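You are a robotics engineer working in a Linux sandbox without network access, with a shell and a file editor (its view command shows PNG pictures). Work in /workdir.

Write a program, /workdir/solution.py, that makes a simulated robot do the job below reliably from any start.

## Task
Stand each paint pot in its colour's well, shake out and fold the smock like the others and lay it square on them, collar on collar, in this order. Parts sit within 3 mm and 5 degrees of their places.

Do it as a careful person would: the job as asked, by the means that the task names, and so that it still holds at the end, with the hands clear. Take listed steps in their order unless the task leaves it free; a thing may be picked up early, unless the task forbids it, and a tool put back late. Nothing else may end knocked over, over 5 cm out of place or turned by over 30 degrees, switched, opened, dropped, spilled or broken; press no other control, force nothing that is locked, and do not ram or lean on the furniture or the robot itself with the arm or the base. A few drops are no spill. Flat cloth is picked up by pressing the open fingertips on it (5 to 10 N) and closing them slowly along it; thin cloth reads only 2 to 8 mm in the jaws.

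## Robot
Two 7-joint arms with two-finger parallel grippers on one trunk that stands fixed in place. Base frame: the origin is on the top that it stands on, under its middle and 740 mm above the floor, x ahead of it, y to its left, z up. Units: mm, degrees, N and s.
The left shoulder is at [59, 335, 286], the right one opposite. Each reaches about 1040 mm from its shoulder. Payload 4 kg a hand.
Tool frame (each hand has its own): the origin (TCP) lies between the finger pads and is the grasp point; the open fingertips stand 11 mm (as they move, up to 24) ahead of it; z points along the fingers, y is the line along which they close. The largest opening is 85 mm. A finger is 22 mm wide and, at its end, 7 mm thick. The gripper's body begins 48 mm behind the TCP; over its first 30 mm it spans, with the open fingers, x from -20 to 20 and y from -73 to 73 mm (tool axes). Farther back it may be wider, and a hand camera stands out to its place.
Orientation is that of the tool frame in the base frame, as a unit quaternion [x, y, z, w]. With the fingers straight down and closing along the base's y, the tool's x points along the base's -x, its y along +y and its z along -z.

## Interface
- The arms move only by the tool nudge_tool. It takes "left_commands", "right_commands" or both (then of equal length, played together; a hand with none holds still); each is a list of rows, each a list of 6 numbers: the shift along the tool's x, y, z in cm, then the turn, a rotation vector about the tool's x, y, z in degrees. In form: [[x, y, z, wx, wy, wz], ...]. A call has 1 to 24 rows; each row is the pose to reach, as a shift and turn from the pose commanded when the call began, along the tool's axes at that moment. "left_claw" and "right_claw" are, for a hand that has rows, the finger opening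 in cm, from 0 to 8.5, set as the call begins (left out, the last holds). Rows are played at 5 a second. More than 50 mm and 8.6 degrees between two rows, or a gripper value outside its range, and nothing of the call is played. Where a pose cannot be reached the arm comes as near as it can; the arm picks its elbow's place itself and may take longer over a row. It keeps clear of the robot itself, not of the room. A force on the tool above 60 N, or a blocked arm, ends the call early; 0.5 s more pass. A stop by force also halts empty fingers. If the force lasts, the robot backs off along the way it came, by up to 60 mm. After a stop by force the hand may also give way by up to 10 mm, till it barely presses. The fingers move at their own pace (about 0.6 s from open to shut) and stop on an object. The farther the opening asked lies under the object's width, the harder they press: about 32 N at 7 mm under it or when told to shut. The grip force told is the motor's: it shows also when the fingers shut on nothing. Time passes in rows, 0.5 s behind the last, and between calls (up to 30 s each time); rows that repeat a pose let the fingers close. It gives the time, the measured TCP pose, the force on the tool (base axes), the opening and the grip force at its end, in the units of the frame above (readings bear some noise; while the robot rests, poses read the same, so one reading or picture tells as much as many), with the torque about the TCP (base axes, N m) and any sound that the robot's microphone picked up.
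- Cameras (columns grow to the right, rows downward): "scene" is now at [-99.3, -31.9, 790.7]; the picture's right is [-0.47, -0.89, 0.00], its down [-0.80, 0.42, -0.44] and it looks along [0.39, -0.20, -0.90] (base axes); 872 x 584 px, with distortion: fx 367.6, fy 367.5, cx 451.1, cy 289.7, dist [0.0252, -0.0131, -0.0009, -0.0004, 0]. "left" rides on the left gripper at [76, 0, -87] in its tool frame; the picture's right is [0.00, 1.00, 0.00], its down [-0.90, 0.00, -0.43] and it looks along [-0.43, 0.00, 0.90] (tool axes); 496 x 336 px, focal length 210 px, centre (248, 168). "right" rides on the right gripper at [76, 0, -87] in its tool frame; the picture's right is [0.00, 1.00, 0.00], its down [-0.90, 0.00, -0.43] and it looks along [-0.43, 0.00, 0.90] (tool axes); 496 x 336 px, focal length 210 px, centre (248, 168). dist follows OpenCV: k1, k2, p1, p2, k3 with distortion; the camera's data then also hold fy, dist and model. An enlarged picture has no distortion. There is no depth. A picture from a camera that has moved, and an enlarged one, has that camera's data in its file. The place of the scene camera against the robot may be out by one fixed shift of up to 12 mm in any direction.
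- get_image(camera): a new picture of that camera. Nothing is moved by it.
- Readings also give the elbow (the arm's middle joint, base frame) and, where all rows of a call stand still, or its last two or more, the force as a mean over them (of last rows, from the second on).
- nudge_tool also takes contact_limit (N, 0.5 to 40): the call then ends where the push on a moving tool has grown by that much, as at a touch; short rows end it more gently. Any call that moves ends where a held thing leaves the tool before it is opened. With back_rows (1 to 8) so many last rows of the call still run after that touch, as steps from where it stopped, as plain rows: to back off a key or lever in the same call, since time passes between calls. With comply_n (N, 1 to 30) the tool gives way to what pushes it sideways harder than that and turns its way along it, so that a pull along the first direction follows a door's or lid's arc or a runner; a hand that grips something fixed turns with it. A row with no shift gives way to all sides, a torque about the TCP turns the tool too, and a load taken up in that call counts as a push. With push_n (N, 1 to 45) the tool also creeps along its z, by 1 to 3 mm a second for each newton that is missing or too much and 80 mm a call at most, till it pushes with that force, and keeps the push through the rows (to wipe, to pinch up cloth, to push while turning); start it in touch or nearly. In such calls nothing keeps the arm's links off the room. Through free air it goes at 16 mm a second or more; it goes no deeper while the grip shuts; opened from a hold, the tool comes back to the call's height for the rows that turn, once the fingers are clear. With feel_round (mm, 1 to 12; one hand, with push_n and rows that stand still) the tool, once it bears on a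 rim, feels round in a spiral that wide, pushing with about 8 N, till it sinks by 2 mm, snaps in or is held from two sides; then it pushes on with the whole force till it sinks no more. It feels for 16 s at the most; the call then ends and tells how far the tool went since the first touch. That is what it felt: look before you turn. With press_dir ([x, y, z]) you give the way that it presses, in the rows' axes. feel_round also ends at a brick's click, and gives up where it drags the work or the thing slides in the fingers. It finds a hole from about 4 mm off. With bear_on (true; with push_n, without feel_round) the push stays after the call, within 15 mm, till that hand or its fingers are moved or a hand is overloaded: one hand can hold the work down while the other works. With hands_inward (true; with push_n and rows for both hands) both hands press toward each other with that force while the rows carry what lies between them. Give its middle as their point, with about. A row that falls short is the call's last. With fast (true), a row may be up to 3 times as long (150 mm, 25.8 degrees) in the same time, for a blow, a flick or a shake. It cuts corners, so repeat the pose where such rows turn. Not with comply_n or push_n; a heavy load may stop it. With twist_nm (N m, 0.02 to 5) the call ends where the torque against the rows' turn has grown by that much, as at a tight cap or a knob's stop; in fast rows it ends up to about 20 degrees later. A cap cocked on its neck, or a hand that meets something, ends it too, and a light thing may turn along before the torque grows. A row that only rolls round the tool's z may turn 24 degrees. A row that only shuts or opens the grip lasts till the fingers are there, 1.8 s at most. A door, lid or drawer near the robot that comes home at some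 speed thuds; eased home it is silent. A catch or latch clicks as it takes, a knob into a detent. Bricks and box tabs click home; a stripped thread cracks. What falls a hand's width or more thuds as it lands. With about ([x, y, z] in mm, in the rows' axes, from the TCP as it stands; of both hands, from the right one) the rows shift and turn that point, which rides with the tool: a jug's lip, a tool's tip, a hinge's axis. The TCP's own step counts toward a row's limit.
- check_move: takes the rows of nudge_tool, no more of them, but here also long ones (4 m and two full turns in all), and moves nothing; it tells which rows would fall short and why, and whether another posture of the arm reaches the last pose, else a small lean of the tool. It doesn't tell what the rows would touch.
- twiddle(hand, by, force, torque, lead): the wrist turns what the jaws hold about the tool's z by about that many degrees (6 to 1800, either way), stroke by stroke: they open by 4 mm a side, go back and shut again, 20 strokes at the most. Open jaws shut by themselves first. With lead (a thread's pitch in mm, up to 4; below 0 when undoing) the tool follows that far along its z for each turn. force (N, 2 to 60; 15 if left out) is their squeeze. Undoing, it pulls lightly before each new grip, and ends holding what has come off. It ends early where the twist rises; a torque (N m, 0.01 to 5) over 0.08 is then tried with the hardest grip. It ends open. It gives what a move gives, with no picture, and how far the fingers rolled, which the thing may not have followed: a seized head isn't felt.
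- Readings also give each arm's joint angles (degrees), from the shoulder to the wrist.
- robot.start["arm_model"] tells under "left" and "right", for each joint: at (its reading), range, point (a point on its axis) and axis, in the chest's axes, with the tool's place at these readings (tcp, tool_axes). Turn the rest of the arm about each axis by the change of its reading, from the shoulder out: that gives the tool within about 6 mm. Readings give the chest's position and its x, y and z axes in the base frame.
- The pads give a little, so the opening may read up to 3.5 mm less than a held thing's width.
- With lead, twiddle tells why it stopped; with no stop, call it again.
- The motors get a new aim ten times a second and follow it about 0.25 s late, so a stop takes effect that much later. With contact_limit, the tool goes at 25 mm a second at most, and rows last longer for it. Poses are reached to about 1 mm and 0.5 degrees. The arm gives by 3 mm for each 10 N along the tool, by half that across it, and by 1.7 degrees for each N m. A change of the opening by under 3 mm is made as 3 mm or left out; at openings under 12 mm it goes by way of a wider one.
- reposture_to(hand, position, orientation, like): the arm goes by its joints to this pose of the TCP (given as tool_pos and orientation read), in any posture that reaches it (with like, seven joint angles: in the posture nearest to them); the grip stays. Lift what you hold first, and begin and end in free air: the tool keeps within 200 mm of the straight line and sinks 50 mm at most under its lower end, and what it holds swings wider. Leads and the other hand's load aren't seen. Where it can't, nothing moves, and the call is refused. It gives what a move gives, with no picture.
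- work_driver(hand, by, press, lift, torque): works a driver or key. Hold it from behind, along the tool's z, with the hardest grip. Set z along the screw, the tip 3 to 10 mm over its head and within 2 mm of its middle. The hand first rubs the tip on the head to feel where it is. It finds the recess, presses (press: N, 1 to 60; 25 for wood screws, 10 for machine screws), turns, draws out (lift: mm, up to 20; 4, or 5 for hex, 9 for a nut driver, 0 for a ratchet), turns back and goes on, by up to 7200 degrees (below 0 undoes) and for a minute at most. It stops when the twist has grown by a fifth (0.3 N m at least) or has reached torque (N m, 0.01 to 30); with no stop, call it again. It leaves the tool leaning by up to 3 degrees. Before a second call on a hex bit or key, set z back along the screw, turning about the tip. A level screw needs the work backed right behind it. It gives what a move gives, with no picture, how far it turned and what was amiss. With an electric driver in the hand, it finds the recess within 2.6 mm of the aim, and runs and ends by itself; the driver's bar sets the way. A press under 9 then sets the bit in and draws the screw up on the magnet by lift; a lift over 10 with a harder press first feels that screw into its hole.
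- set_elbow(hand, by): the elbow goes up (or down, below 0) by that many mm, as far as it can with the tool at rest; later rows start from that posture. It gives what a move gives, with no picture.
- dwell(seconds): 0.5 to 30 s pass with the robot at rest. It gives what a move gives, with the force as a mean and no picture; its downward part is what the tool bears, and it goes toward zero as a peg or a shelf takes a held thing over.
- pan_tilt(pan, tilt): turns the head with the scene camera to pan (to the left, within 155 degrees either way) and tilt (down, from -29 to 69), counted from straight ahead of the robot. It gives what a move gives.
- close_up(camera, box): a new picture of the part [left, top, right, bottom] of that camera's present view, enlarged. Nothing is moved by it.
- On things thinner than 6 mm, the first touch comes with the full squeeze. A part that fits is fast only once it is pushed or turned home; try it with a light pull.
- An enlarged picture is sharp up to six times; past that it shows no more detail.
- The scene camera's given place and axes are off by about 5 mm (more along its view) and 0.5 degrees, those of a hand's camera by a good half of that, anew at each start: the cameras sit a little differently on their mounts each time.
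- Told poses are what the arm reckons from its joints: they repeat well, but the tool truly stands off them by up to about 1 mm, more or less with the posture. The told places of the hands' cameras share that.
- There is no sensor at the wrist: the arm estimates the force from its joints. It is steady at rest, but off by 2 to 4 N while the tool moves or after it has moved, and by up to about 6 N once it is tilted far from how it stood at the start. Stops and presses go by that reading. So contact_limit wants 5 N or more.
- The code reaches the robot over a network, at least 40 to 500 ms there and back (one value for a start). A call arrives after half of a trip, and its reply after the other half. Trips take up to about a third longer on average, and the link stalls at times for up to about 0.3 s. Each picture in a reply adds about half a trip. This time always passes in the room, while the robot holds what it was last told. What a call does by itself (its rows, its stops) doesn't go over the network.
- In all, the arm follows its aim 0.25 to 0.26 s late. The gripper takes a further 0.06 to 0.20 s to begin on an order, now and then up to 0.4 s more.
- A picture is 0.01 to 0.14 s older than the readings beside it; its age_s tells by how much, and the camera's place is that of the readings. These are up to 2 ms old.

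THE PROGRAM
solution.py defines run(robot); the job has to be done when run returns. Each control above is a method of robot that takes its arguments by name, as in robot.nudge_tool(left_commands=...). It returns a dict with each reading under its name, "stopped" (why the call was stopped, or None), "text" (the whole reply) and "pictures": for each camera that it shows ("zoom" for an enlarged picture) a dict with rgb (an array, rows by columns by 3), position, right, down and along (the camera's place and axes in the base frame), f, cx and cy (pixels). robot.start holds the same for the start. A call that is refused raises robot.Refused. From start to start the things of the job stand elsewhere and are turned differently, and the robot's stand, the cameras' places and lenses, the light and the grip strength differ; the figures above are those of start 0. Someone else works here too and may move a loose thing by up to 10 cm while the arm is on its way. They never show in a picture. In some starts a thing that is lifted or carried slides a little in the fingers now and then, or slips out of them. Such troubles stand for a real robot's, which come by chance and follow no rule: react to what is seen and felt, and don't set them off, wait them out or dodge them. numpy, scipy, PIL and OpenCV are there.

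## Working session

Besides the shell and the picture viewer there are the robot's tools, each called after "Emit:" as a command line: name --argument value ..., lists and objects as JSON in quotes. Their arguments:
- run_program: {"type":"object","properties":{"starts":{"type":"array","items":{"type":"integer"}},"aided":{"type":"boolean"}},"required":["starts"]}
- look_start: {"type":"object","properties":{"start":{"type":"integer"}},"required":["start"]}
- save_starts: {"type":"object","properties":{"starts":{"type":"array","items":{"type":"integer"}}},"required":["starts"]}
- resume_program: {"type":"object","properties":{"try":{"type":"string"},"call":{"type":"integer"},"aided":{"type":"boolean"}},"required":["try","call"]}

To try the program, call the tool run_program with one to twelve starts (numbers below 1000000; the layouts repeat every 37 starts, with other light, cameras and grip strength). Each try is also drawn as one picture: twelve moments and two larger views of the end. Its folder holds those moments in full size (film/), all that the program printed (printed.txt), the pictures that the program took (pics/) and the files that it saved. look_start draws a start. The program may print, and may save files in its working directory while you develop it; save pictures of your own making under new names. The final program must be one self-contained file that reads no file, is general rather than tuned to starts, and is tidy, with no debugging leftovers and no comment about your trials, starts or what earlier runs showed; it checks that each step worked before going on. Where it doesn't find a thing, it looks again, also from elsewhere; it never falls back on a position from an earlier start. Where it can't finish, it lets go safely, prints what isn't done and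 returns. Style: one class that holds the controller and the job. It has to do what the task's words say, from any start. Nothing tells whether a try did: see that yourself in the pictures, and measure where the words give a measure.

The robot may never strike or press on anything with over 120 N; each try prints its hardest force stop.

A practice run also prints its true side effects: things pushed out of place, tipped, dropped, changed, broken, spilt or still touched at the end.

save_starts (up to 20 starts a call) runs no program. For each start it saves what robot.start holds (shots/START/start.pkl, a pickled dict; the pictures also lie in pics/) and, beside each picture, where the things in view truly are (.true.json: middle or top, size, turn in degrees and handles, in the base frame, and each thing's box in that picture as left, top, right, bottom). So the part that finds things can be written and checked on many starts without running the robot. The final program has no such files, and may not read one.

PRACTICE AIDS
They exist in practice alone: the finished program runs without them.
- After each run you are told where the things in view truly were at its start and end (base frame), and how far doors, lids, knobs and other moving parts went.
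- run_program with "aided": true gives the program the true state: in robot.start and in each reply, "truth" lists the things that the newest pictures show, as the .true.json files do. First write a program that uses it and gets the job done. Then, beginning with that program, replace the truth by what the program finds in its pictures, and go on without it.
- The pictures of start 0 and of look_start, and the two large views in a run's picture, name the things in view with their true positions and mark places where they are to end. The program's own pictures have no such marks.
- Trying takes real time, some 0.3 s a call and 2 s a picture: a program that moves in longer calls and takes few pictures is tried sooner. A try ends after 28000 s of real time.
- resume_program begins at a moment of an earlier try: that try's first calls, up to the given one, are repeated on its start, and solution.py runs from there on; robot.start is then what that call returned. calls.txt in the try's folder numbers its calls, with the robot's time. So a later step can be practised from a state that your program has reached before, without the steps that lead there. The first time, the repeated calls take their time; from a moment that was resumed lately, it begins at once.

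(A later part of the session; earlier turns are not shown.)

```bash
cd /workdir; ls; ls dev src runs; wc -l src/*.py; cat src/a_head.py
```

```text
dev
pics
runs
shots
solution.py
src
start0
dev:
__pycache__
base.py
build.py
data.py
e1.py
e10.py
e11.py
e12.py
e13.py
e14.py
e2.py
e3.py
e4.py
e5.py
e6.py
e7.py
e8.py
e9.py
geo.py
job.py
lib.py
mont.py
o.py
sheet0.jpg
sheet12.jpg
sheet24.jpg
t.py
t_scene.py
v.jpg
v.png
v1.jpg
v2.jpg

runs:
002_start1
004_start1
005_start1
006_start1
007_start1
008_start1
009_start1
010_start1
011_start1
012_start1
013_start1
014_start1
015_start1
016_start1
017_start1
018_start1
019_start1
020_start1
021_start1

src:
a_head.py
b_core.py
c_pots.py
  148 src/a_head.py
  240 src/b_core.py
   36 src/c_pots.py
  424 total
"""Stand the paint pots in their wells, then shake out, fold and stack the smock.

Lengths are in mm and angles in degrees, in the robot's base frame. A hand pose is
[x, y, z, yaw, lean x, lean y]: the point of the shut fingertips, the heading of the
camera side with the fingers down, and the way the fingers then swing from the vertical.
"""
import itertools

import cv2
import numpy as np
from scipy.optimize import least_squares
from scipy.spatial.transform import Rotation

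HANDS = ('left', 'right')
OTHER = {'left': 'right', 'right': 'left'}

# The robot
UPPER_ARM, FOREARM, WRIST_TO_TIP, TCP_TO_TIP = 421, 314, 334, 24
CAMERA_FROM_TIP = np.array([76., 0., -111.])
CLEAR_ROWS = 0.57   # share of a hand camera's rows that the fingers never cover

# The pots and their holder
COLOURS = ('red', 'orange', 'green', 'blue', 'black')
POT_RADIUS, POT_HEIGHT, RING_RADIUS, BOARD_TOP, HOLDER_TOP = 19, 45, 25, 9, 27


def heading(angle):
    return np.array([np.cos(np.radians(angle)), np.sin(np.radians(angle))])


def bearing(vector):
    return np.degrees(np.arctan2(vector[1], vector[0]))


def wrap(angle):
    return (angle + 180) % 360 - 180


def across(vector):
    return np.array([-vector[1], vector[0]])


def norm(vector):
    return np.linalg.norm(vector, axis=-1)


def pose(point, z, yaw, lean=(0, 0)):
    return np.array([point[0], point[1], z, yaw, lean[0], lean[1]], float)


def swing(lean):
    return Rotation.from_rotvec([lean[1], -lean[0], 0], degrees=True).as_matrix()


def axes(p):
    """The tool's axes at a pose, as the columns of a matrix."""
    c, s = heading(p[3])
    return swing(p[4:]) @ np.array([[c, s, 0], [s, -c, 0], [0, 0, -1]])


def pose_of(tip, frame):
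    """The pose with these tool axes and this fingertip point."""
    flat = norm(frame[:2, 2])
    lean = frame[:2, 2] / max(flat, 1e-9) * np.degrees(np.arctan2(flat, -frame[2, 2]))
    return pose(tip, tip[2], bearing(swing(lean).T @ frame[:, 0]), lean)


def lifted(points, z):
    points = np.asarray(points, float)
    return np.concatenate([points, np.full(points.shape[:-1] + (1,), float(z))], -1)


def project(picture, points):
    """Pixel places of points in space; far outside the picture for those it can't show."""
    rays = np.asarray(points, float) - picture['position']
    depth = np.maximum(rays @ picture['along'], 1e-3)
    x, y = rays @ picture['right'] / depth, rays @ picture['down'] / depth
    r2 = np.minimum(x * x + y * y, 3)
    k1, k2, p1, p2, k3 = picture.get('dist', np.zeros(5))
    gain = 1 + k1 * r2 + k2 * r2 ** 2 + k3 * r2 ** 3
    x, y = np.clip(x, -5, 5), np.clip(y, -5, 5)
    x, y = x * gain + 2 * p1 * x * y + p2 * (r2 + 2 * x * x), y * gain + p1 * (r2 + 2 * y * y) + 2 * p2 * x * y
    return np.stack([picture['cx'] + picture['f'] * x, picture['cy'] + picture.get('fy', picture['f']) * y], -1)


def sample(picture, points):
    """Colours at a grid of points in space, with the table's colour as 1; NaN where unseen."""
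    uv = project(picture, points).astype(np.float32)
    return cv2.remap(picture['tones'], uv[..., 0], uv[..., 1], cv2.INTER_LINEAR,
                     borderMode=cv2.BORDER_CONSTANT, borderValue=(np.nan,) * 3)


def grid(centre, reach, step):
    """A square grid of plane points; x grows with the row and y with the column."""
    line = np.arange(-reach, reach + step / 2, step)
    return np.stack(np.meshgrid(centre[0] + line, centre[1] + line, indexing='ij'), -1)


def coloured(tones, name):
    """Mask of the samples that have a material's colour."""
    r, g, b = np.moveaxis(tones, -1, 0)
    if name == 'red':
        return (g < 0.39 * r) & (b < 0.5 * r) & (r > 0.4)
    if name == 'orange':
        return (g >= 0.39 * r) & (g < 0.66 * r) & (b < 0.32 * r) & (r > 0.5)
    if name == 'green':
        return (r < 0.68 * g) & (b < 0.72 * g) & (g > 0.25)
    if name == 'blue':
        return (r < 0.55 * b) & (g < 0.72 * b) & (b > 0.35)
    if name == 'black':
        return (r < 0.47) & (g < 0.42) & (b < 0.47) & (np.ptp(tones, axis=-1) < 0.14)
    if name == 'beech':
        return (g > 0.53 * r) & (g < 0.72 * r) & (b >= 0.32 * r) & (b < 0.58 * r) & (r > 0.7)
    if name == 'wood':
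        return (g > 0.53 * r) & (g < 0.88 * r) & (b >= 0.32 * r) & (b < 0.78 * r)
    if name == 'cloth':
        return (g >= 0.62 * r) & (g < 0.95 * r) & (b < 0.42 * r) & (b < 0.52 * g) & (r > 0.3)
    return (abs(r - g) < 0.055 * g) & (abs(b - g) < 0.1 * g) & (g > 0.45)


def disc(radius):
    line = np.arange(-int(radius), int(radius) + 1)
    return (np.hypot(line[:, None], line) <= radius).astype(np.uint8)


def tidy(mask, close, opening):
    """Bridges gaps and drops specks of these radii (in cells)."""
    mask = cv2.morphologyEx(mask.astype(np.uint8), cv2.MORPH_CLOSE, disc(close))
    return cv2.morphologyEx(mask, cv2.MORPH_OPEN, disc(opening)) > 0


def blobs(mask):
    """The connected parts of a mask, with their holes filled, the largest first."""
    outlines = cv2.findContours(mask.astype(np.uint8), cv2.RETR_EXTERNAL, cv2.CHAIN_APPROX_NONE)[0]
    outlines = sorted(outlines, key=cv2.contourArea, reverse=True)[:8]
    return [cv2.drawContours(np.zeros(mask.shape, np.uint8), [o], 0, 1, -1) > 0 for o in outlines]


def rim(mask):
    return mask & (cv2.erode(mask.astype(np.uint8), disc(1)) == 0)


def fit_circle(points):
    """Middle and radius of the circle through most of the points, and the share that lie on it."""
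    start = [*np.median(points, 0), np.median(norm(points - np.median(points, 0)))]
    fit = least_squares(lambda c: norm(points - c[:2]) - c[2], start, loss='cauchy', f_scale=0.3)
    return fit.x[:2], fit.x[2], np.mean(abs(fit.fun) < 0.7)
```

```bash
cd /workdir; cat src/b_core.py src/c_pots.py; cat dev/build.py dev/t_scene.py dev/data.py
```

```text
class Job:
    """The controller and the job."""

    def __init__(self, robot):
        self.robot = robot
        self.state = robot.start
        chest = np.array(self.state['chest position'])
        models = self.state['arm_model']
        self.shoulder = {h: chest + [*models[h]['point'][0][:2], models[h]['point'][1][2]] for h in HANDS}
        self.handed = {h: np.sign(models[h]['axis'][0][2]) for h in HANDS}
        self.table_colour = {}
        self.mount_error = {}
        self.forward = self.leftward = self.far = self.back = self.left = self.right = None
        self.wells, self.pots, self.seated = {}, {}, set()

    # ---------------------------------------------------------------- arms

    def call(self, control, **arguments):
        reply = getattr(self.robot, control)(**arguments)
        if 'left_tool_pos' in reply:
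            self.state = reply
        return reply

    def where(self, hand):
        frame = Rotation.from_quat(self.state[hand + '_orientation']).as_matrix()
        return pose_of(np.array(self.state[hand + '_tool_pos']) + TCP_TO_TIP * frame[:, 2], frame)

    def width(self, hand):
        return self.state[hand + '_grip_width']

    def posture(self, hand, p):
        """Elbow, wrist and the wrist's bend and roll at a pose, with the elbow at its highest."""
        fingers = axes(p)[:, 2]
        wrist = p[:3] - WRIST_TO_TIP * fingers
        span = wrist - self.shoulder[hand]
        length = np.clip(norm(span), UPPER_ARM - FOREARM + 1, UPPER_ARM + FOREARM - 1)
        corner = np.arccos((UPPER_ARM ** 2 + length ** 2 - FOREARM ** 2) / (2 * UPPER_ARM * length))
        rise = np.arctan2(span[2], norm(span[:2])) + corner
        elbow = self.shoulder[hand] + UPPER_ARM * np.r_[np.cos(rise) * heading(bearing(span)), np.sin(rise)]
        bend = np.degrees(np.arccos(np.clip(fingers @ (wrist - elbow) / norm(wrist - elbow), -1, 1)))
        return elbow, wrist, bend, wrap(p[3] - bearing(span))

    def in_reach(self, hand, p):
        elbow, wrist, bend, _ = self.posture(hand, p)
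        span = wrist - self.shoulder[hand]
        return 268 < norm(span) < 705 and norm(span[:2]) > 170 and bend < 111

    def reachable(self, hand, p):
        """The pose, leaned toward or away from the shoulder by as little as brings it in reach."""
        outward = heading(bearing(p[:2] - self.shoulder[hand][:2]))
        frame = axes(p)
        for angle in sorted(range(-50, 86, 2), key=abs):
            leaned = pose_of(p[:3], swing(outward * angle) @ frame)
            if self.in_reach(hand, leaned):
                return leaned
        return p

    def between(self, hand, a, b, share):
        """A pose on the way from a to b; the wrist turns the way that stays inside its range."""
        roll = [self.posture(hand, p)[3] for p in (a, b)]
        swept = wrap((b[3] - roll[1]) - (a[3] - roll[0]))
        step = b - a
        step[3] = roll[1] - roll[0] + swept
        return a + share * step

    def rows(self, ways, step, turn):
        """Poses of equal number for the hands, through their waypoints, in steps that the arm takes."""
        paths = {h: [self.where(h)] for h in ways}
        for leg in zip(*ways.values()):
            ends = {h: (paths[h][-1], self.reachable(h, p)) for h, p in zip(ways, leg)}
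            count = 1
            while True:
                legs = {h: [self.reachable(h, self.between(h, a, b, (i + 1) / count)) for i in range(count)]
                        for h, (a, b) in ends.items()}
                excess = max(self.stride(a, b, step, turn) for h in ways
                             for a, b in zip([paths[h][-1]] + legs[h], legs[h]))
                if excess <= 1 or count > 60:
                    break
                count = max(count + 1, int(np.ceil(count * min(excess, 2 if count > 1 else 60))))
            for h in ways:
                paths[h] += legs[h]
        return {h: path[1:] for h, path in paths.items()}

    @staticmethod
    def stride(a, b, step, turn):
        first, second = axes(a), axes(b)
        shift = norm(b[:3] - a[:3] - TCP_TO_TIP * (second[:, 2] - first[:, 2]))
        angle = np.degrees(np.arccos(np.clip((np.trace(first.T @ second) - 1) / 2, -1, 1)))
        return max(shift / step, angle / turn)

    def play(self, paths, claws=None, **options):
        """Plays poses as rows; returns why the robot stopped, if it did."""
        for first in range(0, len(next(iter(paths.values()))), 24):
            arguments = dict(options)
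            for hand, path in paths.items():
                here = self.where(hand)
                frame = axes(here)
                arguments[hand + '_commands'] = [
                    [*(frame.T @ (p[:3] - here[:3] - TCP_TO_TIP * (axes(p)[:, 2] - frame[:, 2])) / 10).tolist(),
                     *Rotation.from_matrix(frame.T @ axes(p)).as_rotvec(degrees=True).tolist()]
                    for p in path[first:first + 24]]
                if claws and hand in claws:
                    arguments[hand + '_claw'] = claws[hand] / 10
            stopped = self.call('nudge_tool', **arguments)['stopped']
            if stopped:
                return stopped
        return None

    def move(self, ways, claws=None, step=45, turn=7.8, rest=0, **options):
        """Takes hands through waypoints; true if they arrive."""
        ways = {h: [w] if isinstance(w, np.ndarray) else w for h, w in ways.items()}
        paths = {h: path + path[-1:] * rest for h, path in self.rows(ways, step, turn).items()}
        if self.play(paths, claws, **options):
            return False
        return all(self.stride(self.where(h), path[-1], 12, 4) < 1 for h, path in paths.items())

    def grip(self, claws, rows=1, **options):
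        arguments = {h + '_commands': [[0] * 6] * rows for h in claws}
        arguments.update({h + '_claw': width / 10 for h, width in claws.items() if width is not None})
        return self.call('nudge_tool', **arguments, **options)

    def raise_elbow(self, hand):
        """Brings back an elbow that has drifted to the side, where it could meet a wall."""
        if norm(self.posture(hand, self.where(hand))[0] - self.state[hand + '_elbow']) > 90:
            try:
                self.call('set_elbow', hand=hand, by=250)
            except self.robot.Refused:
                pass

    def travel(self, hand, goal, claw=None, height=130):
        """Takes one hand to a pose, over the things on the table."""
        here = self.where(hand)
        way = [goal]
        if norm(goal[:2] - here[:2]) > 15 or abs(wrap(goal[3] - here[3])) > 15:
            way = [pose(p, height, p[3], p[4:]) for p in (here, goal) if p[2] < height - 5] + way
        self.raise_elbow(hand)
        return self.move({hand: way}, None if claw is None else {hand: claw})

    def rest_pose(self, hand):
        """Where a hand waits: ahead of its shoulder, clear of the wall and of the pots."""
        middle = np.mean(list(self.wells.values()), 0) @ self.leftward
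        base = self.shoulder[hand][:2]
        side = min(middle + 400, self.left - 150) if hand == 'left' else middle - 400
        offset = np.clip(side - base @ self.leftward, -330, 330)
        point = base + offset * self.leftward + np.sqrt(470 ** 2 - offset ** 2) * self.forward
        return pose(point, 290, bearing(point - base))

    def park(self, hand):
        goal = self.rest_pose(hand)
        if norm(self.where(hand)[:3] - goal[:3]) > 20:
            self.travel(hand, goal, 85)

    def unwind(self, hand):
        """Goes by the joints to the rest pose, with the elbow up and the wrist in mid range."""
        goal = self.rest_pose(hand)
        elbow, wrist, bend, _ = self.posture(hand, goal)
        slope = np.degrees(np.arccos((elbow - self.shoulder[hand])[2] / UPPER_ARM))
        joints = [self.handed[hand] * goal[3], slope, 0, 180 - bend - slope, 0, bend, 0]
        try:
            self.call('reposture_to', hand=hand, position=(goal[:3] + [0, 0, TCP_TO_TIP]).tolist(),
                      orientation=Rotation.from_matrix(axes(goal)).as_quat().tolist(), like=list(map(float, joints)))
        except self.robot.Refused:
            self.travel(hand, goal)

    # ---------------------------------------------------------------- cameras

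    def camera_pose(self, hand, point, height, yaw, pitch=0):
        """The pose that puts a hand's camera at this height over a point."""
        p = pose(point, height, yaw, heading(yaw) * pitch)
        for _ in range(3):
            p[:3] = np.r_[point, height] - axes(p) @ CAMERA_FROM_TIP
            p = self.reachable(hand, p)
        return p

    def corrected(self, picture, error):
        """A hand camera's picture with the error of its mount (shift, turn; camera axes) taken out."""
        frame = np.array([picture[k] for k in ('right', 'down', 'along')]).T
        right, down, along = (frame @ Rotation.from_rotvec(error[3:], degrees=True).as_matrix()).T
        return dict(picture, position=picture['position'] + frame @ error[:3], right=right, down=down, along=along)

    def prepared(self, camera, picture, whole):
        """Adds a picture's colours as shares of the table's, which takes out the light and the cast."""
        rgb = cv2.GaussianBlur(picture['rgb'].astype(np.float32), (0, 0), 0.7)
        if whole:
            points = grid((200, -100), 900, 15)
            bare = norm(points - [150, 0]) < 450 if self.far is None else self.on_table(points, 20)
            seen = sample(dict(picture, tones=rgb), lifted(points, 0))[bare]
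            r, g, b = seen.T
            seen = seen[(r < 1.14 * g) & (r > 0.75 * g) & (b > 0.68 * g) & (b < 1.1 * g) & (g > 70)]
            if len(seen) > 60 or camera not in self.table_colour:
                self.table_colour[camera] = np.median(seen if len(seen) else rgb.reshape(-1, 3), 0)
        picture = dict(picture, tones=rgb / self.table_colour[camera])
        return self.corrected(picture, self.mount_error[camera]) if camera in self.mount_error else picture

    def look(self, camera):
        picture = self.prepared(camera, self.call('get_image', camera=camera)['pictures'][camera], True)
        if camera != 'scene':
            picture['tones'][int(CLEAR_ROWS * len(picture['tones'])):] = np.nan
        return picture

    def enlarge(self, camera, picture, point, reach):
        """A close-up of what lies within reach of a point that the picture shows."""
        corners = project(picture, lifted(grid(point, reach, 2 * reach), point[2])).reshape(-1, 2)
        size = picture['tones'].shape[1::-1]
        low = np.clip(corners.min(0), 0, np.subtract(size, 24))
        box = [*low, *np.clip(corners.max(0), low + 24, size)]
        reply = self.call('close_up', camera=camera, box=[int(x) for x in box])
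        return self.prepared(camera, reply['pictures']['zoom'], False)

    # ---------------------------------------------------------------- the table

    def on_table(self, points, margin=0):
        ahead, aside = points @ self.forward, points @ self.leftward
        return ((ahead > self.back + margin) & (ahead < self.far - margin)
                & (aside > self.right + margin) & (aside < self.left - margin))

    def spot(self, ahead, aside):
        """The plane point with these coordinates along the table's axes."""
        return ahead * self.forward + aside * self.leftward

    def find_table(self, picture):
        """Finds the table's axes and edges; true if it has the size of a table."""
        points = grid((200, -150), 1200, 4)
        tones = sample(picture, lifted(points, 0))
        top = blobs(tidy(coloured(tones, 'table'), 2, 4))[0]
        inside = cv2.erode(np.isfinite(tones[..., 0]).astype(np.uint8), disc(4)) > 0
        border = points[rim(top) & inside]
        best = 0
        for angle in np.arange(-60, 60, 0.25):
            ahead = border @ heading(angle)
            counts, steps = np.histogram(ahead, np.arange(250, 1000, 3))
            counts = np.convolve(counts, [1, 2, 1], 'same')
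            if counts.max() > best:
                best, self.forward, self.far = counts.max(), heading(angle), steps[counts.argmax()] + 3.5
        self.leftward = across(self.forward)
        self.back = np.percentile(points[top] @ self.forward, 0.3)
        self.right, self.left = np.percentile(points[top] @ self.leftward, [0.2, 99.8])
        return self.far - self.back > 500 and self.left - self.right > 900

    # ---------------------------------------------------------------- finding pots and wells

    def find_wells(self, picture, around=(300, 0), reach=600):
        """The middle of each coloured well that the picture shows in the beech holder."""
        points = grid(around, reach, 2)
        tones = sample(picture, lifted(points, HOLDER_TOP))
        beech = coloured(tones, 'beech') & self.on_table(points)
        near = cv2.filter2D(beech.astype(np.float32), -1, disc(45) / disc(45).sum())
        holder = norm(points - points.reshape(-1, 2)[near.argmax()]) < 130
        inner = np.pad(disc(12), 4).astype(np.float32)
        outer = disc(16) - np.pad(disc(13), 3).astype(np.float32)
        surround = cv2.filter2D(beech.astype(np.float32), -1, outer / outer.sum())
        wells = {}
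        for colour in COLOURS:
            mask = tidy(coloured(tones, colour), 2, 1).astype(np.float32)
            score = (cv2.filter2D(mask, -1, inner / inner.sum() - outer / outer.sum()) + surround) * holder
            if score.max() > 0.85:
                wells[colour] = points.reshape(-1, 2)[score.argmax()]
        return wells

    def find_pots(self, picture):
        """The rough middle of each pot that the picture shows outside its well."""
        middle = np.mean(list(self.wells.values()), 0)
        points = grid(middle, 700, 2.5)
        tones = sample(picture, lifted(points, 28))
        free = self.on_table(points, -45) & (norm(points - [-40, 0]) > 165)
        for well in self.wells.values():
            free &= norm(points - well) > RING_RADIUS + 7
        pots = {}
        for colour in COLOURS:
            found = [points[b] for b in blobs(tidy(coloured(tones, colour) & free, 5, 3))]
            found = [p.mean(0) for p in found if 100 < len(p) < 620 and norm(p - p.mean(0)).max() < 52]
            if found:
                pots[colour] = min(found, key=lambda p: norm(p - self.pots.get(colour, middle)))
        return pots

import sys, glob
src=''.join(open(f).read() for f in sorted(glob.glob('/workdir/src/*.py')))
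open('/workdir/dev/job.py','w').write(src)
if len(sys.argv)>1:
    if sys.argv[1]=='final': open('/workdir/solution.py','w').write(src)
    else: open('/workdir/solution.py','w').write(src+'\n'+open('/workdir/dev/trace.py').read()+'\n'+open(sys.argv[1]).read())
import sys,time; sys.path.insert(0,'/workdir/dev')
from job import *; from data import shot
np.set_printoptions(precision=0,suppress=True,linewidth=200)
class R: pass
for n in range(37):
    s,T=shot(n); r=R(); r.start=s; j=Job(r); t=time.time()
    p=j.prepared('scene',s['pictures']['scene'],True); ok=j.find_table(p)
    pb=T['pots board'][0]; c=np.array(pb['centre'][:2]); 
    j.wells=j.find_wells(p); pots=j.find_pots(p)
    tp=np.array([t['centre'][:2] for t in T['paint pot']])
    print(n,ok,round(bearing(j.forward)-(pb['yaw']-90),1),np.array([j.far-c@j.forward,j.back-c@j.forward,j.left-c@j.leftward,j.right-c@j.leftward]),
      'W',[np.array([(w-c)@j.forward,(w-c)@j.leftward]).astype(int).tolist() for w in j.wells.values()],'P',[int(norm(tp-q).min()) for q in pots.values()],round(time.time()-t,1))
import json,glob,pickle,numpy as np
def shot(n):
    s=pickle.load(open(f'/workdir/shots/{n}/start.pkl','rb')); T={}
    for f in glob.glob(f'/workdir/shots/{n}/pics/*.true.json'):
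        for t in json.load(open(f))['things']: T.setdefault(t['name'],{})[tuple(t['centre'])]=t
    return s,{k:list(v.values()) for k,v in T.items()}
```

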